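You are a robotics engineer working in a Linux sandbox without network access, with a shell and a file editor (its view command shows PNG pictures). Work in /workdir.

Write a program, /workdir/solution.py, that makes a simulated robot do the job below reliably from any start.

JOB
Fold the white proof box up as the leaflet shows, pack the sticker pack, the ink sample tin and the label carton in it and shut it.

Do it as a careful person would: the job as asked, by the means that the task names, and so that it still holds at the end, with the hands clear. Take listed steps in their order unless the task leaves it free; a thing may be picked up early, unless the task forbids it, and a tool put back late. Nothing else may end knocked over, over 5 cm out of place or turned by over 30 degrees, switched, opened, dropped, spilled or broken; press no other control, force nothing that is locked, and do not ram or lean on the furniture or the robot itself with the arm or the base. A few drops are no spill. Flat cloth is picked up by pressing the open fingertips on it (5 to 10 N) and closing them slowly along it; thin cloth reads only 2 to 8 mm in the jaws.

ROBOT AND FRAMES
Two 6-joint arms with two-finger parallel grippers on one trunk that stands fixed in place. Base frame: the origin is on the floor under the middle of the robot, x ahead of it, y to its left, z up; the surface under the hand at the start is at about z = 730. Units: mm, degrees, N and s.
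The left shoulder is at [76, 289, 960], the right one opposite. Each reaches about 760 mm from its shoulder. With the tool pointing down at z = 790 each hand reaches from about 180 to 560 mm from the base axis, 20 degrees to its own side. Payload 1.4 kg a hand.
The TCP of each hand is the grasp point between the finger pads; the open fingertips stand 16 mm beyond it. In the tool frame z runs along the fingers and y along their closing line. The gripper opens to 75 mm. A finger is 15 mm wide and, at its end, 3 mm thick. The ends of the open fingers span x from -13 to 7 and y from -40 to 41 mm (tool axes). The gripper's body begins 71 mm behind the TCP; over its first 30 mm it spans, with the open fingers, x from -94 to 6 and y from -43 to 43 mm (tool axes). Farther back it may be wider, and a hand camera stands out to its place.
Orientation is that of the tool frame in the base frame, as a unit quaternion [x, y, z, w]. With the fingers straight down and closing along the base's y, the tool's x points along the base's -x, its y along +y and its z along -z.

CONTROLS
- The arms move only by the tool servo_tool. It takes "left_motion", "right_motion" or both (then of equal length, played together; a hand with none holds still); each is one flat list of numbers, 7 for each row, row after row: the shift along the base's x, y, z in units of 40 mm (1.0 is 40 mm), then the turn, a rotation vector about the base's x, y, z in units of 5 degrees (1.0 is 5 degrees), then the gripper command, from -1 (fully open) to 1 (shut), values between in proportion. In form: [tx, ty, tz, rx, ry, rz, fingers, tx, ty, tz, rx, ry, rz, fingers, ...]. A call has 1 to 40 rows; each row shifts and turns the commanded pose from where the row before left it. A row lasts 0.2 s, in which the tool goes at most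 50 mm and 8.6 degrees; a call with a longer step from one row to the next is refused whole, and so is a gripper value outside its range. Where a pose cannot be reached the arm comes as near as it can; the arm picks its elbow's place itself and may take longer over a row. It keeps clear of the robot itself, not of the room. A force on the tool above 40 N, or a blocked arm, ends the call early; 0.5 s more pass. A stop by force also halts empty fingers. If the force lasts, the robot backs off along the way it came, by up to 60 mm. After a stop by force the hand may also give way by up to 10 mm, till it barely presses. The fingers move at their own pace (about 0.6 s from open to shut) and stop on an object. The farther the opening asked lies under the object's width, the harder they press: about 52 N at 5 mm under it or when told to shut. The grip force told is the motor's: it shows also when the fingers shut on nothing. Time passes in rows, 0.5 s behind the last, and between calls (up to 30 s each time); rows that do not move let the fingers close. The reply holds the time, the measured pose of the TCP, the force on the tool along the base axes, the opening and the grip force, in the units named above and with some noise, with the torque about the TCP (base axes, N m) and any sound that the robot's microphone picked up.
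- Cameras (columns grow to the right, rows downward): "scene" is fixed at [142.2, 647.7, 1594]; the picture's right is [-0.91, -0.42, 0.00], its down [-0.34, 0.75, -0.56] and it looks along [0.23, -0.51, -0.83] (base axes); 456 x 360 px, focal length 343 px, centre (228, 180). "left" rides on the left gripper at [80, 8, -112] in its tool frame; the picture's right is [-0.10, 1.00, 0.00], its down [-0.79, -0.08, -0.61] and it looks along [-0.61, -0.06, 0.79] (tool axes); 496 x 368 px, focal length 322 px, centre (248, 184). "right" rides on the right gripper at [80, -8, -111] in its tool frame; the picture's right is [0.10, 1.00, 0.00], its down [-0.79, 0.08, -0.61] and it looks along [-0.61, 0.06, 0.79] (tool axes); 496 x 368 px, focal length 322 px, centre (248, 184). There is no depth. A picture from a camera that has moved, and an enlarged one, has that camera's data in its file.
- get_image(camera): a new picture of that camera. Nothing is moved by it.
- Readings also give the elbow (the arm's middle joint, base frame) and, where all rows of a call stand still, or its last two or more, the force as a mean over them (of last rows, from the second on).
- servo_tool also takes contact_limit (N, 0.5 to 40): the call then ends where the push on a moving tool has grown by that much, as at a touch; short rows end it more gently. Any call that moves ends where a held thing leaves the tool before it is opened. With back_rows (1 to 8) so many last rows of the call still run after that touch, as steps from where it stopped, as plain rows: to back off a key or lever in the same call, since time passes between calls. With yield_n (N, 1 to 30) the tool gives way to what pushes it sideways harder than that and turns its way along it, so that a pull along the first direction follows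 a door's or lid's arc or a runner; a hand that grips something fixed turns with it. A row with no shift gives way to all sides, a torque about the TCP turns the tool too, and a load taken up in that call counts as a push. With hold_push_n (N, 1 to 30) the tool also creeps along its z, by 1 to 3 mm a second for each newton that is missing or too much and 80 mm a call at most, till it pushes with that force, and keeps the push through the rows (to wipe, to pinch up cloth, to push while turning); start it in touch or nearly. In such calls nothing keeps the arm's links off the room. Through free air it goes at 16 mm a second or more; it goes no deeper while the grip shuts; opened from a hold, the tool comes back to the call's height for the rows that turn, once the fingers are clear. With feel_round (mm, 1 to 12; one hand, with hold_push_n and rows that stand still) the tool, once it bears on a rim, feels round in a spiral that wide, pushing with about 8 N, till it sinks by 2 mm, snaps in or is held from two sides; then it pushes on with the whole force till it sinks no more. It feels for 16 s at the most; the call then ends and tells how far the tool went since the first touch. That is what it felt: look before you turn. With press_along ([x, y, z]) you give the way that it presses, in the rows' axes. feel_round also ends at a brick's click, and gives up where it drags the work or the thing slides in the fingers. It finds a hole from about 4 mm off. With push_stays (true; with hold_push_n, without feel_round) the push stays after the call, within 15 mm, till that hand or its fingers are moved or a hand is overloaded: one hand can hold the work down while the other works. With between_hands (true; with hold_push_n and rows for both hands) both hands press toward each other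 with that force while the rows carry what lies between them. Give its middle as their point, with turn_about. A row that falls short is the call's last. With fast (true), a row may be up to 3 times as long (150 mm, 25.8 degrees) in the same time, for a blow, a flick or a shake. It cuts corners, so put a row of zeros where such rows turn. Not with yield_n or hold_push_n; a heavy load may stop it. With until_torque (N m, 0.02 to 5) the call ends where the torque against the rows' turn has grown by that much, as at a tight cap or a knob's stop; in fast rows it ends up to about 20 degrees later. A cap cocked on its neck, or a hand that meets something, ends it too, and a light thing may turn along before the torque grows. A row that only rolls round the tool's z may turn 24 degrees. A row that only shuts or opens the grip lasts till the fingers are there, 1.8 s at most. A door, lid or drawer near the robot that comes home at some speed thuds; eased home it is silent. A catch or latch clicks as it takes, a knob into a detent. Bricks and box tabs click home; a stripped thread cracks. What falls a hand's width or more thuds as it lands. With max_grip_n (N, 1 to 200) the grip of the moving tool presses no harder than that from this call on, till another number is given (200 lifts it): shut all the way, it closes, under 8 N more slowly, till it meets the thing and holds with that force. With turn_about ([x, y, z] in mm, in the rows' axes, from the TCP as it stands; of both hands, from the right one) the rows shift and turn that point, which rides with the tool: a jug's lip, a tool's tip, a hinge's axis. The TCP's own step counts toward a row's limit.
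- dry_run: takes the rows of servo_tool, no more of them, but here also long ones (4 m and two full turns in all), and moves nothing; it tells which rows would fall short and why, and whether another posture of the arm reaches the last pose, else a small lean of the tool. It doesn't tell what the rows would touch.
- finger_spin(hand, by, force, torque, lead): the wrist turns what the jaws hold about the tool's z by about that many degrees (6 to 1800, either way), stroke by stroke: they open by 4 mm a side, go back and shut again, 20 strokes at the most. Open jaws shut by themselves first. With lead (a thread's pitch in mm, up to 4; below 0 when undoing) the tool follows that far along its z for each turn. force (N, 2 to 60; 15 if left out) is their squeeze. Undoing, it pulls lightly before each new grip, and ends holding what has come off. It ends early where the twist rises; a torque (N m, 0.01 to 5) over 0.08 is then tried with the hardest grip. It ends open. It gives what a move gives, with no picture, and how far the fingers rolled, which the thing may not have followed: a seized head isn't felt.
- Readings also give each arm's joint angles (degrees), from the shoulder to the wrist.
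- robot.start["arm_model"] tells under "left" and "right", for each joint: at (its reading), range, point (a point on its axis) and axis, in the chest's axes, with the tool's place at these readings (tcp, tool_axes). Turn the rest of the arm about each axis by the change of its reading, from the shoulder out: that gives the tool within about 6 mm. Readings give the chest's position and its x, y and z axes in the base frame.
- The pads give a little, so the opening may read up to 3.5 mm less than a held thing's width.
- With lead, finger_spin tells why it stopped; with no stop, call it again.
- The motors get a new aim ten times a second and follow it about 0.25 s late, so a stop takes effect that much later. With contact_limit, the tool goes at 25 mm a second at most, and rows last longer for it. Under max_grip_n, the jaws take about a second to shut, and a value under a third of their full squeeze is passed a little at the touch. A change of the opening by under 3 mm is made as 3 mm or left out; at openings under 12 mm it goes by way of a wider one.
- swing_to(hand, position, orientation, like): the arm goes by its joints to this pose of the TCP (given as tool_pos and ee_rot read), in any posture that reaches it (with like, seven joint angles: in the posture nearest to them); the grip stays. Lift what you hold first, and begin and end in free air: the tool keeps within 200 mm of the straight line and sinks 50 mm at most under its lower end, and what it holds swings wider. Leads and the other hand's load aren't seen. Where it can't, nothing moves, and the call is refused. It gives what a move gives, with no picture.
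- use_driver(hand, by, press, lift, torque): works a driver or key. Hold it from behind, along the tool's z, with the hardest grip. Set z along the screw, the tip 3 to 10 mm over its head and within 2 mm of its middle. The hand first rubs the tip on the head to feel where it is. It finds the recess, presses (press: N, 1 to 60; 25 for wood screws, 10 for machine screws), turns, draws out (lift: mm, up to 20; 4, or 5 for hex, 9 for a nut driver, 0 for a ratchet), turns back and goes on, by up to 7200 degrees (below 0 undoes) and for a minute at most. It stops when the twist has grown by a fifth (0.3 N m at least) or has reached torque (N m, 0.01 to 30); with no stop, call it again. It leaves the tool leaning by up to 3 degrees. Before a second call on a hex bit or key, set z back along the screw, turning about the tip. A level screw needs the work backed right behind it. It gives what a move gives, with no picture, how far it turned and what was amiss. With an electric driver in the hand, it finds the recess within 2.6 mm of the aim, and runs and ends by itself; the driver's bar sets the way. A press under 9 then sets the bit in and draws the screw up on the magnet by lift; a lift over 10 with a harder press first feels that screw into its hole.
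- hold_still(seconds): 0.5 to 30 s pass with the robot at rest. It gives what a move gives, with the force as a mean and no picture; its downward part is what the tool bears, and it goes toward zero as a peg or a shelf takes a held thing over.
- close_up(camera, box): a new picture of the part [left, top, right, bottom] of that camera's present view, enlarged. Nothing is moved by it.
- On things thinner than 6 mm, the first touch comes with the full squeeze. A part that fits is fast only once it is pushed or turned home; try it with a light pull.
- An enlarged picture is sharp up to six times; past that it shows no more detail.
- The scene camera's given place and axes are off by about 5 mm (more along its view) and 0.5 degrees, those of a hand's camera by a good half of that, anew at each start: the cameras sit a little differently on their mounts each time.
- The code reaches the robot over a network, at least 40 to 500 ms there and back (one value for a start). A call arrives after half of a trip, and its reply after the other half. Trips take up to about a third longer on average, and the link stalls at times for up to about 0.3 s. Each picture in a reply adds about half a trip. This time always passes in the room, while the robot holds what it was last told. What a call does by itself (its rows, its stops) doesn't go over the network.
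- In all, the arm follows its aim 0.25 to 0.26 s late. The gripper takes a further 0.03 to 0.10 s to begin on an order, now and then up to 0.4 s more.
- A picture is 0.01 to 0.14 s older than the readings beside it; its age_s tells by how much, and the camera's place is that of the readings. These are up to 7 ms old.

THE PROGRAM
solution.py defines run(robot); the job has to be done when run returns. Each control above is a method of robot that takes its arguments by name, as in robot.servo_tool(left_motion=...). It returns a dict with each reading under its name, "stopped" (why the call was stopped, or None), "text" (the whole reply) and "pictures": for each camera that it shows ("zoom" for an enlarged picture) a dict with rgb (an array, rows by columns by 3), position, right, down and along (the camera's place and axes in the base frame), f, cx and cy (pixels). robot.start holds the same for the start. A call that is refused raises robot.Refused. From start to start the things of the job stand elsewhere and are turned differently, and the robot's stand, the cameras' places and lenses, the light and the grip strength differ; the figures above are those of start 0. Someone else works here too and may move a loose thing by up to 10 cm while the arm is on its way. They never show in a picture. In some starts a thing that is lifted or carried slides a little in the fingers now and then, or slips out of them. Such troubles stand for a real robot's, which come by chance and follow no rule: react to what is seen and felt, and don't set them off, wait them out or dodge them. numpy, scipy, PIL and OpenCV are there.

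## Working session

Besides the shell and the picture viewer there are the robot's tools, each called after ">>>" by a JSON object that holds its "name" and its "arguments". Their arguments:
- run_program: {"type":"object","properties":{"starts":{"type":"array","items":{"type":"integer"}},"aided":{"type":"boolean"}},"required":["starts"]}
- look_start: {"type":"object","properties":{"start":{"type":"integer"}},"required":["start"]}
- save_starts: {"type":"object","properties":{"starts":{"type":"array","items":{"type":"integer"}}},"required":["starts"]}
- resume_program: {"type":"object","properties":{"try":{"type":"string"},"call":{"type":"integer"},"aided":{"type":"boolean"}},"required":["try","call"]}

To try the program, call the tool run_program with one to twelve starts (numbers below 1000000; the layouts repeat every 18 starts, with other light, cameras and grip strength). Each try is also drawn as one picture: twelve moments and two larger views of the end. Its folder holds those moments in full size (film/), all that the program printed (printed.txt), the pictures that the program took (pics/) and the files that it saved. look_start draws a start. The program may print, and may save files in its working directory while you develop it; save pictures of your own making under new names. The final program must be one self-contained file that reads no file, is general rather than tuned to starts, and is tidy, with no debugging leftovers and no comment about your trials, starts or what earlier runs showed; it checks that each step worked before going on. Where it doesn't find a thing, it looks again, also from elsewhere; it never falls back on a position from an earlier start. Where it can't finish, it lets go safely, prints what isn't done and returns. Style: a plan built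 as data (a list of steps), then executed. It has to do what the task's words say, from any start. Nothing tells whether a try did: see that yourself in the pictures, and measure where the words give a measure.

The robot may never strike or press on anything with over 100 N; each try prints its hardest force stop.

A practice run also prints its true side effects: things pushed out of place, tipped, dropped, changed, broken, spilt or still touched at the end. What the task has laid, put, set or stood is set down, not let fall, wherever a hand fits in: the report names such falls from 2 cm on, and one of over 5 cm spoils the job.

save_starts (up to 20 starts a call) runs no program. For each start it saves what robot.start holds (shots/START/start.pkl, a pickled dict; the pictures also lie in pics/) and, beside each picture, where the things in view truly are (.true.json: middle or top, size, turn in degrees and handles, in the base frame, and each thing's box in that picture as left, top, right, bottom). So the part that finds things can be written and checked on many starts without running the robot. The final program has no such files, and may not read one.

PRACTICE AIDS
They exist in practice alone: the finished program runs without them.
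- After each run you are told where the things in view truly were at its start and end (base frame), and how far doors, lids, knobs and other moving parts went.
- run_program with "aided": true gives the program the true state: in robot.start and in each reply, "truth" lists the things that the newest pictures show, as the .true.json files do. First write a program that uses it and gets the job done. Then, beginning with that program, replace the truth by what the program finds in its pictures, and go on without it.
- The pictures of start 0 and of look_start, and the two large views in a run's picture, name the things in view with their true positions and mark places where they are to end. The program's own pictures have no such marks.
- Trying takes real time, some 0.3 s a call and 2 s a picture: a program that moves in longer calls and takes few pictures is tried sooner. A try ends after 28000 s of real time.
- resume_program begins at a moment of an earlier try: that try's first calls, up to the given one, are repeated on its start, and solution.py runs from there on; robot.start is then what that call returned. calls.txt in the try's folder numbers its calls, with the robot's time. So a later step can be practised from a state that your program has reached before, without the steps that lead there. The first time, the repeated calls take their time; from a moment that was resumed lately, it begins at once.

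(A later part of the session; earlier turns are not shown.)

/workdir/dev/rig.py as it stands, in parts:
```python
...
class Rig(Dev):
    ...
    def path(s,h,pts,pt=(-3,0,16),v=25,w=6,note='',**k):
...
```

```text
truly, at the start (base frame, mm): white proof box middle [343.0, 19.0, 731.0], turned 6.0 degrees; sticker pack middle [424.0, -231.0, 749.0], turned -158.0 degrees; white proof box inside top [343.0, 20.0, 733.0], turned 6.0 degrees; ink sample tin middle [447.0, -316.0, 753.0], turned -161.0 degrees; label carton middle [485.0, -399.0, 752.0], turned -165.0 degrees; white proof box left side middle [227.0, 7.0, 731.0], turned to 0.0 degrees (shut 90.0, open 0.0); white proof box left back ear middle [216.0, 117.0, 731.0], turned to 0.0 degrees (shut 90.0, open 0.0); white proof box back wall middle [331.0, 130.0, 731.0], turned to -0.0 degrees (shut 90.0, open 0.0); white proof box left front ear middle [239.0, -105.0, 731.0], turned to -0.0 degrees (shut 90.0, open 0.0); white proof box front wall middle [354.0, -93.0, 731.0], turned to -0.0 degrees (shut 90.0, open 0.0); white proof box wall top middle [357.0, -121.0, 731.0], turned to -0.0 degrees (shut 90.0, open 0.0); white proof box right side middle [459.0, 31.0, 731.0], turned to 0.0 degrees (shut 90.0, open 0.0); white proof box inner wall middle [360.0, -149.0, 731.0], turned to -0.0 degrees (shut 90.0, open 0.0); white proof box right back ear middle [447.0, 141.0, 731.0], turned to 0.0 degrees (shut 90.0, open 0.0); white proof box left lid wing middle [214.0, 228.0, 731.0], turned to 0.0 degrees (shut 90.0, open 0.0); white proof box lid middle [320.0, 236.0, 731.0], turned to 0.0 degrees (shut 90.0, open 0.0)
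truly, at the end (base frame, mm): white proof box middle [378.0, 81.0, 731.0], turned -4.0 degrees; sticker pack middle [357.0, 53.0, 743.0], turned 178.0 degrees; white proof box inside top [378.0, 83.0, 733.0], turned -4.0 degrees; proofs board middle [454.0, -319.0, 737.0], turned -161.0 degrees; white proof box left back ear middle [321.0, 169.0, 757.0], turned to 89.5 degrees (shut 90.0, open 0.0); white proof box back wall middle [384.0, 169.0, 757.0], turned to 87.6 degrees (shut 90.0, open 0.0); white proof box wall top middle [372.0, -2.0, 782.0], turned to 81.7 degrees (shut 90.0, open 0.0); white proof box front wall middle [372.0, -5.0, 757.0], turned to 89.5 degrees (shut 90.0, open 0.0); white proof box left front ear middle [310.0, 2.0, 757.0], turned to 89.6 degrees (shut 90.0, open 0.0); white proof box inner wall middle [373.0, 2.0, 758.0], turned to 97.4 degrees (shut 90.0, open 0.0); white proof box lid flap middle [373.0, 6.0, 754.0], turned to 85.1 degrees (shut 90.0, open 0.0); white proof box right back ear middle [447.0, 160.0, 756.0], turned to 89.5 degrees (shut 90.0, open 0.0); white proof box left lid wing middle [294.0, 92.0, 759.0], turned to 96.9 degrees (shut 90.0, open 0.0); white proof box lid middle [379.0, 88.0, 778.0], turned to 94.7 degrees (shut 90.0, open 0.0); white proof box left side middle [287.0, 88.0, 757.0], turned to 89.7 degrees (shut 90.0, open 0.0)
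truly, parts that move: white proof box left side turns from 90 (shut) to 0 (open) degrees: 0 at the start, 0 to 138.8 on the way, 89.7 at the end; white proof box left back ear turns from 90 (shut) to 0 (open) degrees: 0 at the start, -6.5 to 157.5 on the way, 89.5 at the end; white proof box back wall turns from 90 (shut) to 0 (open) degrees: -0 at the start, -1.2 to 90.6 on the way, 87.6 at the end; white proof box left front ear turns from 90 (shut) to 0 (open) degrees: -0 at the start, -6.4 to 151.4 on the way, 89.6 at the end; white proof box front wall turns from 90 (shut) to 0 (open) degrees: -0 at the start, -2.3 to 93.1 on the way, 89.5 at the end; white proof box wall top turns from 90 (shut) to 0 (open) degrees: -0 at the start, -0.2 to 93.4 on the way, 81.7 at the end; white proof box right side turns from 90 (shut) to 0 (open) degrees: 0 at the start, 0 to 147.1 on the way, 91.1 at the end; white proof box inner wall turns from 90 (shut) to 0 (open) degrees: -0 at the start, -0 to 123.5 on the way, 97.4 at the end
Done: find the blank and map the table
Done: stand the right side up
Done: stand the left side up
Done: turn the four ears in
Done: roll the front wall over the ears and lock it
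Done: fold the left wing of the lid
Done: fold the right wing of the lid
Done: fold the flap of the lid
Done: see that both wings still stand
Done: raise the back wall and the lid
Done: pack the three items
Done: shut the lid and tuck its flap in

start 192: the program ran to its end; ended at 2149 s after 1057 calls; force stops 1, the hardest at 40 N; side effects: none; picture: runs/116_start192/film.png
truly, at the start (base frame, mm): white proof box middle [481.0, 125.0, 731.0], turned 36.0 degrees; sticker pack middle [351.0, -285.0, 749.0], turned -76.0 degrees; white proof box inside top [480.0, 126.0, 733.0], turned 36.0 degrees; ink sample tin middle [438.0, -273.0, 753.0], turned -79.0 degrees; label carton middle [525.0, -247.0, 752.0], turned -83.0 degrees; white proof box left back ear middle [322.0, 147.0, 731.0], turned to 0.0 degrees (shut 90.0, open 0.0); white proof box left side middle [387.0, 56.0, 731.0], turned to 0.0 degrees (shut 90.0, open 0.0); white proof box left lid wing middle [265.0, 242.0, 731.0], turned to 0.0 degrees (shut 90.0, open 0.0); white proof box back wall middle [416.0, 215.0, 731.0], turned to -0.0 degrees (shut 90.0, open 0.0); proofs board middle [442.0, -267.0, 737.0], turned -79.0 degrees; white proof box lid middle [354.0, 302.0, 731.0], turned to 0.0 degrees (shut 90.0, open 0.0); white proof box left front ear middle [453.0, -35.0, 731.0], turned to -0.0 degrees (shut 90.0, open 0.0); white proof box front wall middle [547.0, 34.0, 731.0], turned to -0.0 degrees (shut 90.0, open 0.0); white proof box right back ear middle [511.0, 283.0, 731.0], turned to 0.0 degrees (shut 90.0, open 0.0); white proof box wall top middle [564.0, 11.0, 731.0], turned to -0.0 degrees (shut 90.0, open 0.0); white proof box right side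 middle [576.0, 193.0, 731.0], turned to 0.0 degrees (shut 90.0, open 0.0)
truly, at the end (base frame, mm): white proof box middle [411.0, 81.0, 731.0], turned 8.0 degrees; white proof box inside top [411.0, 83.0, 733.0], turned 8.0 degrees; ink sample tin middle [453.0, 119.0, 747.0], turned -93.0 degrees; label carton middle [373.0, 109.0, 746.0], turned -172.0 degrees; proofs board middle [442.0, -267.0, 737.0], turned -79.0 degrees; white proof box left back ear middle [337.0, 155.0, 757.0], turned to 91.0 degrees (shut 90.0, open 0.0); white proof box back wall middle [399.0, 168.0, 757.0], turned to 89.1 degrees (shut 90.0, open 0.0); white proof box left front ear middle [360.0, -10.0, 757.0], turned to 89.6 degrees (shut 90.0, open 0.0); white proof box right back ear middle [463.0, 173.0, 757.0], turned to 89.5 degrees (shut 90.0, open 0.0); white proof box wall top middle [422.0, -1.0, 782.0], turned to 88.3 degrees (shut 90.0, open 0.0); white proof box front wall middle [423.0, -5.0, 757.0], turned to 89.4 degrees (shut 90.0, open 0.0); white proof box inner wall middle [422.0, 2.0, 757.0], turned to 90.9 degrees (shut 90.0, open 0.0); white proof box lid middle [410.0, 87.0, 778.0], turned to 93.3 degrees (shut 90.0, open 0.0); white proof box left lid wing middle [325.0, 73.0, 759.0], turned to 92.2 degrees (shut 90.0, open 0.0); white proof box left side middle [320.0, 69.0, 757.0], turned to 89.7 degrees (shut 90.0, open 0.0)
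truly, parts that move: white proof box left back ear turns from 90 (shut) to 0 (open) degrees: 0 at the start, -20.6 to 157.4 on the way, 91 at the end; white proof box left side turns from 90 (shut) to 0 (open) degrees: 0 at the start, 0 to 143.5 on the way, 89.7 at the end; white proof box left lid wing turns from 90 (shut) to 0 (open) degrees: 0 at the start, 0 to 154.7 on the way, 92.2 at the end; white proof box back wall turns from 90 (shut) to 0 (open) degrees: -0 at the start, -1.1 to 90.5 on the way, 89.1 at the end; white proof box lid turns from 90 (shut) to 0 (open) degrees: 0 at the start, -0.6 to 93.3 on the way, 93.3 at the end; white proof box left front ear turns from 90 (shut) to 0 (open) degrees: -0 at the start, -20.6 to 151.6 on the way, 89.6 at the end; white proof box front wall turns from 90 (shut) to 0 (open) degrees: -0 at the start, -1.7 to 93.5 on the way, 89.4 at the end; white proof box right back ear turns from 90 (shut) to 0 (open) degrees: 0 at the start, -26.8 to 153 on the way, 89.5 at the end
Done: find the blank and map the table
Done: stand the right side up
Done: stand the left side up
Done: turn the four ears in
Done: roll the front wall over the ears and lock it
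Done: fold the left wing of the lid
Done: fold the right wing of the lid
Done: fold the flap of the lid
Done: see that both wings still stand
Done: raise the back wall and the lid
Done: pack the three items
Done: shut the lid and tuck its flap in

start 193: the program ran to its end; ended at 2203 s after 1190 calls; force stops 0; side effects: none; picture: runs/116_start193/film.png
truly, at the start (base frame, mm): white proof box middle [362.0, 59.0, 731.0], turned -11.0 degrees; sticker pack middle [306.0, -268.0, 749.0], turned -82.0 degrees; white proof box inside top [362.0, 61.0, 733.0], turned -11.0 degrees; ink sample tin middle [394.0, -265.0, 753.0], turned -85.0 degrees; label carton middle [483.0, -249.0, 752.0], turned -89.0 degrees; white proof box left side middle [247.0, 81.0, 731.0], turned to 0.0 degrees (shut 90.0, open 0.0); white proof box left front ear middle [226.0, -29.0, 731.0], turned to -0.0 degrees (shut 90.0, open 0.0); proofs board middle [398.0, -260.0, 737.0], turned -85.0 degrees; white proof box front wall middle [340.0, -51.0, 731.0], turned to -0.0 degrees (shut 90.0, open 0.0); white proof box wall top middle [335.0, -79.0, 731.0], turned to -0.0 degrees (shut 90.0, open 0.0); white proof box inner wall middle [330.0, -106.0, 731.0], turned to -0.0 degrees (shut 90.0, open 0.0); white proof box left back ear middle [269.0, 190.0, 731.0], turned to 0.0 degrees (shut 90.0, open 0.0); white proof box back wall middle [383.0, 169.0, 731.0], turned to -0.0 degrees (shut 90.0, open 0.0); white proof box right side middle [476.0, 37.0, 731.0], turned to 0.0 degrees (shut 90.0, open 0.0); white proof box right front ear middle [455.0, -74.0, 731.0], turned to -0.0 degrees (shut 90.0, open 0.0); white proof box right back ear middle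 [497.0, 146.0, 731.0], turned to 0.0 degrees (shut 90.0, open 0.0)
truly, at the end (base frame, mm): white proof box middle [367.0, 88.0, 731.0], turned 7.0 degrees; white proof box inside top [367.0, 90.0, 733.0], turned 7.0 degrees; label carton middle [325.0, 114.0, 746.0], turned 7.0 degrees; proofs board middle [398.0, -260.0, 737.0], turned -85.0 degrees; white proof box back wall middle [356.0, 175.0, 757.0], turned to 87.7 degrees (shut 90.0, open 0.0); white proof box left back ear middle [293.0, 162.0, 757.0], turned to 89.9 degrees (shut 90.0, open 0.0); white proof box right back ear middle [419.0, 179.0, 756.0], turned to 89.6 degrees (shut 90.0, open 0.0); white proof box left front ear middle [316.0, -3.0, 757.0], turned to 89.6 degrees (shut 90.0, open 0.0); white proof box wall top middle [378.0, 5.0, 782.0], turned to 83.1 degrees (shut 90.0, open 0.0); white proof box front wall middle [378.0, 2.0, 757.0], turned to 89.5 degrees (shut 90.0, open 0.0); white proof box inner wall middle [377.0, 9.0, 758.0], turned to 96.0 degrees (shut 90.0, open 0.0); white proof box lid middle [366.0, 95.0, 778.0], turned to 94.6 degrees (shut 90.0, open 0.0); white proof box right lid wing middle [452.0, 103.0, 759.0], turned to 92.8 degrees (shut 90.0, open 0.0); white proof box left side middle [276.0, 76.0, 757.0], turned to 89.6 degrees (shut 90.0, open 0.0); white proof box right side middle [458.0, 100.0, 757.0], turned to 90.9 degrees (shut 90.0, open 0.0)
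truly, parts that move: white proof box left side turns from 90 (shut) to 0 (open) degrees: 0 at the start, 0 to 139.3 on the way, 89.6 at the end; white proof box left front ear turns from 90 (shut) to 0 (open) degrees: -0 at the start, -10.1 to 151 on the way, 89.6 at the end; white proof box front wall turns from 90 (shut) to 0 (open) degrees: -0 at the start, -4.2 to 96.9 on the way, 89.5 at the end; white proof box wall top turns from 90 (shut) to 0 (open) degrees: -0 at the start, -0.2 to 83.5 on the way, 83.1 at the end; white proof box inner wall turns from 90 (shut) to 0 (open) degrees: -0 at the start, -0 to 123.7 on the way, 96 at the end; white proof box left back ear turns from 90 (shut) to 0 (open) degrees: 0 at the start, -10.1 to 157.1 on the way, 89.9 at the end; white proof box back wall turns from 90 (shut) to 0 (open) degrees: -0 at the start, -1.5 to 90.5 on the way, 87.7 at the end; white proof box right side turns from 90 (shut) to 0 (open) degrees: 0 at the start, 0 to 137.4 on the way, 90.9 at the end
Done: find the blank and map the table
Done: stand the right side up
Done: stand the left side up
Done: turn the four ears in
Done: roll the front wall over the ears and lock it
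Done: fold the left wing of the lid
Done: fold the right wing of the lid
Done: fold the flap of the lid
Done: see that both wings still stand
Done: raise the back wall and the lid
Done: pack the three items
Done: shut the lid and tuck its flap in

start 194: the program ran to its end; ended at 2296 s after 1103 calls; force stops 0; side effects: none; picture: runs/116_start194/film.png
truly, at the start (base frame, mm): white proof box middle [484.0, 165.0, 731.0], turned -13.0 degrees; sticker pack middle [419.0, -212.0, 749.0], turned -62.0 degrees; white proof box inside top [484.0, 166.0, 733.0], turned -13.0 degrees; ink sample tin middle [502.0, -180.0, 753.0], turned -65.0 degrees; label carton middle [580.0, -134.0, 752.0], turned -69.0 degrees; white proof box left front ear middle [345.0, 81.0, 731.0], turned to -0.0 degrees (shut 90.0, open 0.0); white proof box left side middle [370.0, 191.0, 731.0], turned to 0.0 degrees (shut 90.0, open 0.0); white proof box front wall middle [459.0, 56.0, 731.0], turned to -0.0 degrees (shut 90.0, open 0.0); white proof box wall top middle [453.0, 28.0, 731.0], turned to -0.0 degrees (shut 90.0, open 0.0); white proof box inner wall middle [446.0, 1.0, 731.0], turned to -0.0 degrees (shut 90.0, open 0.0); white proof box left back ear middle [396.0, 299.0, 731.0], turned to 0.0 degrees (shut 90.0, open 0.0); white proof box back wall middle [509.0, 274.0, 731.0], turned to -0.0 degrees (shut 90.0, open 0.0); white proof box right front ear middle [572.0, 29.0, 731.0], turned to -0.0 degrees (shut 90.0, open 0.0); proofs board middle [504.0, -173.0, 737.0], turned -65.0 degrees; white proof box right side middle [598.0, 139.0, 731.0], turned to 0.0 degrees (shut 90.0, open 0.0); white proof box left lid wing middle [430.0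, 405.0, 731.0], turned to 0.0 degrees (shut 90.0, open 0.0)
truly, at the end (base frame, mm): white proof box middle [423.0, 77.0, 731.0], turned 8.0 degrees; sticker pack middle [411.0, 45.0, 743.0], turned -171.0 degrees; white proof box inside top [423.0, 79.0, 733.0], turned 8.0 degrees; ink sample tin middle [464.0, 114.0, 747.0], turned -144.0 degrees; label carton middle [386.0, 107.0, 746.0], turned 9.0 degrees; proofs board middle [504.0, -173.0, 737.0], turned -65.0 degrees; white proof box left back ear middle [348.0, 150.0, 757.0], turned to 89.5 degrees (shut 90.0, open 0.0); white proof box back wall middle [411.0, 163.0, 757.0], turned to 89.0 degrees (shut 90.0, open 0.0); white proof box left front ear middle [374.0, -14.0, 757.0], turned to 89.6 degrees (shut 90.0, open 0.0); white proof box wall top middle [436.0, -5.0, 782.0], turned to 84.6 degrees (shut 90.0, open 0.0); white proof box right back ear middle [474.0, 169.0, 757.0], turned to 90.6 degrees (shut 90.0, open 0.0); white proof box front wall middle [436.0, -9.0, 757.0], turned to 89.5 degrees (shut 90.0, open 0.0); white proof box inner wall middle [435.0, -2.0, 758.0], turned to 94.5 degrees (shut 90.0, open 0.0); white proof box left side middle [333.0, 64.0, 757.0], turned to 89.5 degrees (shut 90.0, open 0.0); white proof box lid middle [422.0, 83.0, 778.0], turned to 93.4 degrees (shut 90.0, open 0.0)
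truly, parts that move: white proof box left front ear turns from 90 (shut) to 0 (open) degrees: -0 at the start, -6.9 to 151.6 on the way, 89.6 at the end; white proof box left side turns from 90 (shut) to 0 (open) degrees: 0 at the start, 0 to 137.3 on the way, 89.5 at the end; white proof box front wall turns from 90 (shut) to 0 (open) degrees: -0 at the start, -2.2 to 90.7 on the way, 89.5 at the end; white proof box wall top turns from 90 (shut) to 0 (open) degrees: -0 at the start, -0.1 to 85.4 on the way, 84.6 at the end; white proof box inner wall turns from 90 (shut) to 0 (open) degrees: -0 at the start, -0 to 127.1 on the way, 94.5 at the end; white proof box left back ear turns from 90 (shut) to 0 (open) degrees: 0 at the start, -6.8 to 157.1 on the way, 89.5 at the end; white proof box back wall turns from 90 (shut) to 0 (open) degrees: -0 at the start, -1.5 to 90.6 on the way, 89 at the end; white proof box right front ear turns from 90 (shut) to 0 (open) degrees: -0 at the start, -27.8 to 150.8 on the way, 89.6 at the end
Done: find the blank and map the table
Done: stand the right side up
Done: stand the left side up
Done: turn the four ears in
Done: roll the front wall over the ears and lock it
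Done: fold the left wing of the lid
Done: fold the right wing of the lid
Done: fold the flap of the lid
Done: see that both wings still stand
Done: raise the back wall and the lid
Done: pack the three items
Done: shut the lid and tuck its flap in

start 195: the program ran to its end; ended at 2578 s after 1293 calls; force stops 0; side effects: none; picture: runs/116_start195/film.png
truly, at the start (base frame, mm): white proof box middle [302.0, 73.0, 731.0], turned -21.0 degrees; sticker pack middle [386.0, -317.0, 749.0], turned -71.0 degrees; white proof box inside top [302.0, 74.0, 733.0], turned -21.0 degrees; ink sample tin middle [472.0, -298.0, 753.0], turned -74.0 degrees; label carton middle [556.0, -265.0, 752.0], turned -78.0 degrees; white proof box front wall middle [261.0, -31.0, 731.0], turned to -0.0 degrees (shut 90.0, open 0.0); white proof box wall top middle [251.0, -58.0, 731.0], turned to -0.0 degrees (shut 90.0, open 0.0); white proof box inner wall middle [241.0, -84.0, 731.0], turned to -0.0 degrees (shut 90.0, open 0.0); white proof box right front ear middle [370.0, -74.0, 731.0], turned to -0.0 degrees (shut 90.0, open 0.0); white proof box left side middle [193.0, 115.0, 731.0], turned to 0.0 degrees (shut 90.0, open 0.0); white proof box right side middle [410.0, 31.0, 731.0], turned to 0.0 degrees (shut 90.0, open 0.0); white proof box back wall middle [342.0, 177.0, 731.0], turned to -0.0 degrees (shut 90.0, open 0.0); proofs board middle [476.0, -292.0, 737.0], turned -74.0 degrees; white proof box left back ear middle [233.0, 219.0, 731.0], turned to 0.0 degrees (shut 90.0, open 0.0); white proof box right back ear middle [450.0, 135.0, 731.0], turned to 0.0 degrees (shut 90.0, open 0.0); white proof box lid middle [380.0, 276.0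, 731.0], turned to 0.0 degrees (shut 90.0, open 0.0)
truly, at the end (base frame, mm): white proof box middle [365.0, 82.0, 731.0], turned 7.0 degrees; white proof box inside top [364.0, 84.0, 733.0], turned 7.0 degrees; label carton middle [332.0, 110.0, 746.0], turned -173.0 degrees; proofs board middle [476.0, -292.0, 737.0], turned -74.0 degrees; white proof box back wall middle [354.0, 169.0, 757.0], turned to 87.9 degrees (shut 90.0, open 0.0); white proof box left back ear middle [291.0, 156.0, 757.0], turned to 92.1 degrees (shut 90.0, open 0.0); white proof box right back ear middle [417.0, 173.0, 757.0], turned to 90.7 degrees (shut 90.0, open 0.0); white proof box left front ear middle [314.0, -8.0, 757.0], turned to 89.6 degrees (shut 90.0, open 0.0); white proof box wall top middle [375.0, 0.0, 782.0], turned to 85.4 degrees (shut 90.0, open 0.0); white proof box front wall middle [376.0, -4.0, 757.0], turned to 89.5 degrees (shut 90.0, open 0.0); white proof box inner wall middle [375.0, 3.0, 757.0], turned to 93.8 degrees (shut 90.0, open 0.0); white proof box lid middle [364.0, 89.0, 778.0], turned to 94.4 degrees (shut 90.0, open 0.0); white proof box left side middle [274.0, 71.0, 757.0], turned to 89.8 degrees (shut 90.0, open 0.0); white proof box right lid wing middle [449.0, 98.0, 759.0], turned to 93.7 degrees (shut 90.0, open 0.0); white proof box right side middle [456.0, 94.0, 757.0], turned to 89.6 degrees (shut 90.0, open 0.0)
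truly, parts that move: white proof box front wall turns from 90 (shut) to 0 (open) degrees: -0 at the start, -3 to 99.7 on the way, 89.5 at the end; white proof box wall top turns from 90 (shut) to 0 (open) degrees: -0 at the start, -0.2 to 87.2 on the way, 85.4 at the end; white proof box inner wall turns from 90 (shut) to 0 (open) degrees: -0 at the start, -0 to 124.3 on the way, 93.8 at the end; white proof box right front ear turns from 90 (shut) to 0 (open) degrees: -0 at the start, -5.8 to 151 on the way, 89.6 at the end; white proof box left side turns from 90 (shut) to 0 (open) degrees: 0 at the start, 0 to 140.9 on the way, 89.8 at the end; white proof box right side turns from 90 (shut) to 0 (open) degrees: 0 at the start, 0 to 138.5 on the way, 89.6 at the end; white proof box back wall turns from 90 (shut) to 0 (open) degrees: -0 at the start, -1.4 to 90.9 on the way, 87.9 at the end; white proof box left back ear turns from 90 (shut) to 0 (open) degrees: 0 at the start, -13.3 to 157.1 on the way, 92.1 at the end
Done: find the blank and map the table
Done: stand the right side up
Done: stand the left side up
Once more, since the box does not come to where the hands reach it
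Done: turn the four ears in
Done: roll the front wall over the ears and lock it
Done: fold the left wing of the lid
Done: fold the right wing of the lid
Done: fold the flap of the lid
Done: see that both wings still stand
Done: raise the back wall and the lid
Done: pack the three items
Done: shut the lid and tuck its flap in

start 196: the program ran to its end; ended at 1990 s after 1071 calls; force stops 0; side effects: none; picture: runs/116_start196/film.png
truly, at the start (base frame, mm): white proof box middle [454.0, 100.0, 731.0], turned -12.0 degrees; sticker pack middle [530.0, -173.0, 749.0], turned -135.0 degrees; white proof box inside top [454.0, 102.0, 733.0], turned -12.0 degrees; ink sample tin middle [585.0, -242.0, 753.0], turned -138.0 degrees; label carton middle [651.0, -303.0, 752.0], turned -142.0 degrees; white proof box left side middle [339.0, 123.0, 731.0], turned to 0.0 degrees (shut 90.0, open 0.0); white proof box left front ear middle [317.0, 13.0, 731.0], turned to -0.0 degrees (shut 90.0, open 0.0); white proof box front wall middle [431.0, -9.0, 731.0], turned to -0.0 degrees (shut 90.0, open 0.0); white proof box left back ear middle [362.0, 232.0, 731.0], turned to 0.0 degrees (shut 90.0, open 0.0); white proof box wall top middle [425.0, -37.0, 731.0], turned to -0.0 degrees (shut 90.0, open 0.0); white proof box inner wall middle [420.0, -65.0, 731.0], turned to -0.0 degrees (shut 90.0, open 0.0); white proof box back wall middle [476.0, 210.0, 731.0], turned to -0.0 degrees (shut 90.0, open 0.0); proofs board middle [592.0, -242.0, 737.0], turned -138.0 degrees; white proof box right side middle [568.0, 77.0, 731.0], turned to 0.0 degrees (shut 90.0, open 0.0); white proof box right front ear middle [545.0, -34.0, 731.0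], turned to -0.0 degrees (shut 90.0, open 0.0); white proof box left lid wing middle [394.0, 338.0, 731.0], turned to 0.0 degrees (shut 90.0, open 0.0)
truly, at the end (base frame, mm): white proof box middle [432.0, 80.0, 731.0], turned 9.0 degrees; sticker pack middle [419.0, 48.0, 743.0], turned -171.0 degrees; white proof box inside top [432.0, 82.0, 733.0], turned 9.0 degrees; ink sample tin middle [469.0, 119.0, 747.0], turned -82.0 degrees; label carton middle [397.0, 109.0, 746.0], turned -171.0 degrees; white proof box left back ear middle [357.0, 153.0, 756.0], turned to 90.0 degrees (shut 90.0, open 0.0); proofs board middle [592.0, -242.0, 737.0], turned -138.0 degrees; white proof box back wall middle [419.0, 167.0, 757.0], turned to 88.7 degrees (shut 90.0, open 0.0); white proof box left front ear middle [383.0, -11.0, 756.0], turned to 89.6 degrees (shut 90.0, open 0.0); white proof box wall top middle [445.0, -2.0, 782.0], turned to 88.9 degrees (shut 90.0, open 0.0); white proof box right back ear middle [483.0, 172.0, 757.0], turned to 89.5 degrees (shut 90.0, open 0.0); white proof box front wall middle [445.0, -5.0, 757.0], turned to 89.4 degrees (shut 90.0, open 0.0); white proof box inner wall middle [444.0, 2.0, 757.0], turned to 90.3 degrees (shut 90.0, open 0.0); white proof box left side middle [342.0, 67.0, 757.0], turned to 90.2 degrees (shut 90.0, open 0.0); white proof box lid middle [431.0, 87.0, 778.0], turned to 93.6 degrees (shut 90.0, open 0.0)
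truly, parts that move: white proof box left side turns from 90 (shut) to 0 (open) degrees: 0 at the start, 0 to 139.9 on the way, 90.2 at the end; white proof box left front ear turns from 90 (shut) to 0 (open) degrees: -0 at the start, -11 to 151.6 on the way, 89.6 at the end; white proof box front wall turns from 90 (shut) to 0 (open) degrees: -0 at the start, -2.9 to 91.1 on the way, 89.4 at the end; white proof box left back ear turns from 90 (shut) to 0 (open) degrees: 0 at the start, -11 to 157.3 on the way, 90 at the end; white proof box wall top turns from 90 (shut) to 0 (open) degrees: -0 at the start, -0.3 to 90.5 on the way, 88.9 at the end; white proof box inner wall turns from 90 (shut) to 0 (open) degrees: -0 at the start, -0 to 124.6 on the way, 90.3 at the end; white proof box back wall turns from 90 (shut) to 0 (open) degrees: -0 at the start, -2.2 to 90.5 on the way, 88.7 at the end; white proof box right side turns from 90 (shut) to 0 (open) degrees: 0 at the start, 0 to 148.2 on the way, 89.5 at the end
Done: find the blank and map the table
Done: stand the right side up
Done: stand the left side up
Done: turn the four ears in
Done: roll the front wall over the ears and lock it
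Done: fold the left wing of the lid
Done: fold the right wing of the lid
Done: fold the flap of the lid
Done: see that both wings still stand
Done: raise the back wall and the lid
Done: pack the three items
Done: shut the lid and tuck its flap in

start 197: the program ran to its end; ended at 2339 s after 1196 calls; force stops 1, the hardest at 40 N; side effects: none; picture: runs/116_start197/film.png
truly, at the start (base frame, mm): white proof box middle [283.0, 120.0, 731.0], turned -15.0 degrees; sticker pack middle [351.0, -341.0, 749.0], turned 24.0 degrees; white proof box inside top [284.0, 121.0, 733.0], turned -15.0 degrees; ink sample tin middle [324.0, -258.0, 753.0], turned 21.0 degrees; label carton middle [283.0, -177.0, 752.0], turned 17.0 degrees; white proof box front wall middle [255.0, 11.0, 731.0], turned to -0.0 degrees (shut 90.0, open 0.0); white proof box wall top middle [248.0, -16.0, 731.0], turned to -0.0 degrees (shut 90.0, open 0.0); white proof box inner wall middle [241.0, -43.0, 731.0], turned to -0.0 degrees (shut 90.0, open 0.0); white proof box right front ear middle [368.0, -18.0, 731.0], turned to -0.0 degrees (shut 90.0, open 0.0); proofs board middle [318.0, -255.0, 737.0], turned 21.0 degrees; white proof box right side middle [396.0, 90.0, 731.0], turned to 0.0 degrees (shut 90.0, open 0.0); white proof box left side middle [170.0, 149.0, 731.0], turned to -0.0 degrees (shut 90.0, open 0.0); white proof box back wall middle [311.0, 228.0, 731.0], turned to -0.0 degrees (shut 90.0, open 0.0); white proof box right back ear middle [424.0, 198.0, 731.0], turned to 0.0 degrees (shut 90.0, open 0.0); white proof box left back ear middle [198.0, 257.0, 731.0], turned to 0.0 degrees (shut 90.0, open 0.0); white proof box lid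 middle [338.0, 331.0, 731.0], turned to 0.0 degrees (shut 90.0, open 0.0)
truly, at the end (base frame, mm): white proof box middle [382.0, 33.0, 731.0], turned 6.0 degrees; white proof box inside top [381.0, 35.0, 733.0], turned 6.0 degrees; ink sample tin middle [427.0, 68.0, 747.0], turned -30.0 degrees; label carton middle [349.0, 60.0, 746.0], turned 6.0 degrees; proofs board middle [318.0, -255.0, 737.0], turned 21.0 degrees; white proof box left front ear middle [328.0, -57.0, 757.0], turned to 89.6 degrees (shut 90.0, open 0.0); white proof box wall top middle [390.0, -50.0, 782.0], turned to 88.8 degrees (shut 90.0, open 0.0); white proof box front wall middle [391.0, -54.0, 757.0], turned to 89.4 degrees (shut 90.0, open 0.0); white proof box inner wall middle [390.0, -46.0, 757.0], turned to 90.4 degrees (shut 90.0, open 0.0); white proof box lid flap middle [389.0, -42.0, 761.0], turned to 87.5 degrees (shut 90.0, open 0.0); white proof box left side middle [290.0, 23.0, 757.0], turned to 89.6 degrees (shut 90.0, open 0.0); white proof box back wall middle [373.0, 120.0, 757.0], turned to 87.7 degrees (shut 90.0, open 0.0); white proof box left back ear middle [310.0, 108.0, 757.0], turned to 92.0 degrees (shut 90.0, open 0.0); white proof box lid middle [381.0, 40.0, 782.0], turned to 92.2 degrees (shut 90.0, open 0.0); white proof box right back ear middle [436.0, 121.0, 756.0], turned to 92.4 degrees (shut 90.0, open 0.0); white proof box right lid wing middle [466.0, 45.0, 762.0], turned to 94.9 degrees (shut 90.0, open 0.0)
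truly, parts that move: white proof box front wall turns from 90 (shut) to 0 (open) degrees: -0 at the start, -1.5 to 93.9 on the way, 89.4 at the end; white proof box wall top turns from 90 (shut) to 0 (open) degrees: -0 at the start, -0.3 to 90.6 on the way, 88.8 at the end; white proof box inner wall turns from 90 (shut) to 0 (open) degrees: -0 at the start, -0 to 127.2 on the way, 90.4 at the end; white proof box right front ear turns from 90 (shut) to 0 (open) degrees: -0 at the start, -12.1 to 151 on the way, 89.6 at the end; white proof box right side turns from 90 (shut) to 0 (open) degrees: 0 at the start, 0 to 140.3 on the way, 90.5 at the end; white proof box left side turns from 90 (shut) to 0 (open) degrees: -0 at the start, -0 to 138.5 on the way, 89.6 at the end; white proof box back wall turns from 90 (shut) to 0 (open) degrees: -0 at the start, -0.9 to 90.9 on the way, 87.7 at the end; white proof box right back ear turns from 90 (shut) to 0 (open) degrees: 0 at the start, -12.2 to 155.9 on the way, 92.4 at the end
Done: find the blank and map the table
Done: stand the right side up
Done: stand the left side up
Done: turn the four ears in
Done: roll the front wall over the ears and lock it
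Done: fold the left wing of the lid
Done: fold the right wing of the lid
Done: fold the flap of the lid
Done: see that both wings still stand
Done: raise the back wall and the lid
Done: pack the three items
Done: shut the lid and tuck its flap in
```

```bash
cd /workdir; ls runs/116_start189; ls runs/116_start189/film; ls runs/116_start189/pics | tail -8; cat runs/116_start189/printed.txt | tail -3; tail -5 runs/116_start189/calls.txt | cut -c1-300
```

```text
calls.txt
film
film.png
pics
printed.txt
solution.py
00_0s.png
01_48s.png
02_94s.png
03_189s.png
04_300s.png
05_481s.png
06_709s.png
07_889s.png
08_1100s.png
09_1435s.png
10_1765s.png
11_2145s.png
963_left.json
963_left.png
974_left.json
974_left.png
993_right.json
993_right.png
997_right.json
997_right.png
Done: raise the back wall and the lid
Done: pack the three items
Done: shut the lid and tuck its flap in
1137 2134.6 s dry_run
1138 2137.8 s servo_tool
1139 2138.8 s hold_still
1140 2138.9 s get_image
1141 2144.8 s servo_tool
```

View /workdir/runs/116_start189/film.png

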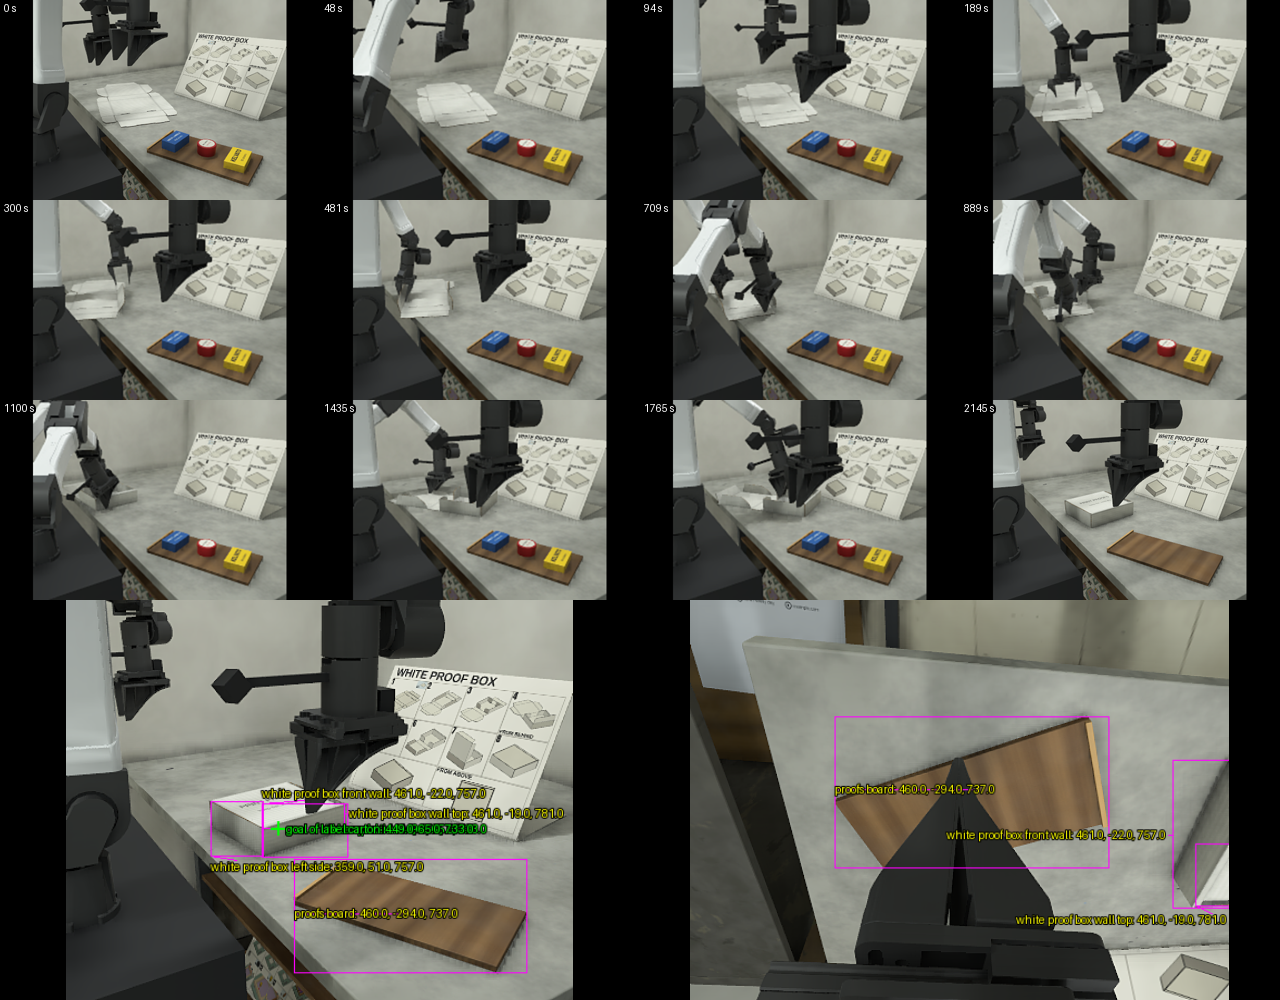

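```bash
cd /workdir; cat > dev/ends.py <<'E'
import sys,glob,os,cv2,numpy as np
run=sys.argv[1]; k=[int(x) for x in sys.argv[2:]] or [-1]
tiles=[]
for d in sorted(glob.glob(f'runs/{run}_start*')):
    fs=sorted(glob.glob(d+'/pics/*_right.png'),key=lambda f:int(os.path.basename(f).split('_')[0]))
    for i in k:
        im=cv2.imread(fs[i]); cv2.putText(im,d.split('start')[1]+' '+os.path.basename(fs[i]),(5,20),0,.6,(0,0,255),2); tiles.append(im)
while len(tiles)%4: tiles.append(tiles[0]*0)
cv2.imwrite('/tmp/p.png',np.vstack([np.hstack(tiles[i:i+4]) for i in range(0,len(tiles),4)]))
E
python3 dev/ends.py 116 -1; cp /tmp/p.png /tmp/e1.png; python3 dev/ends.py 116 -4; cp /tmp/p.png /tmp/e2.png
```

```text
(no output)
```

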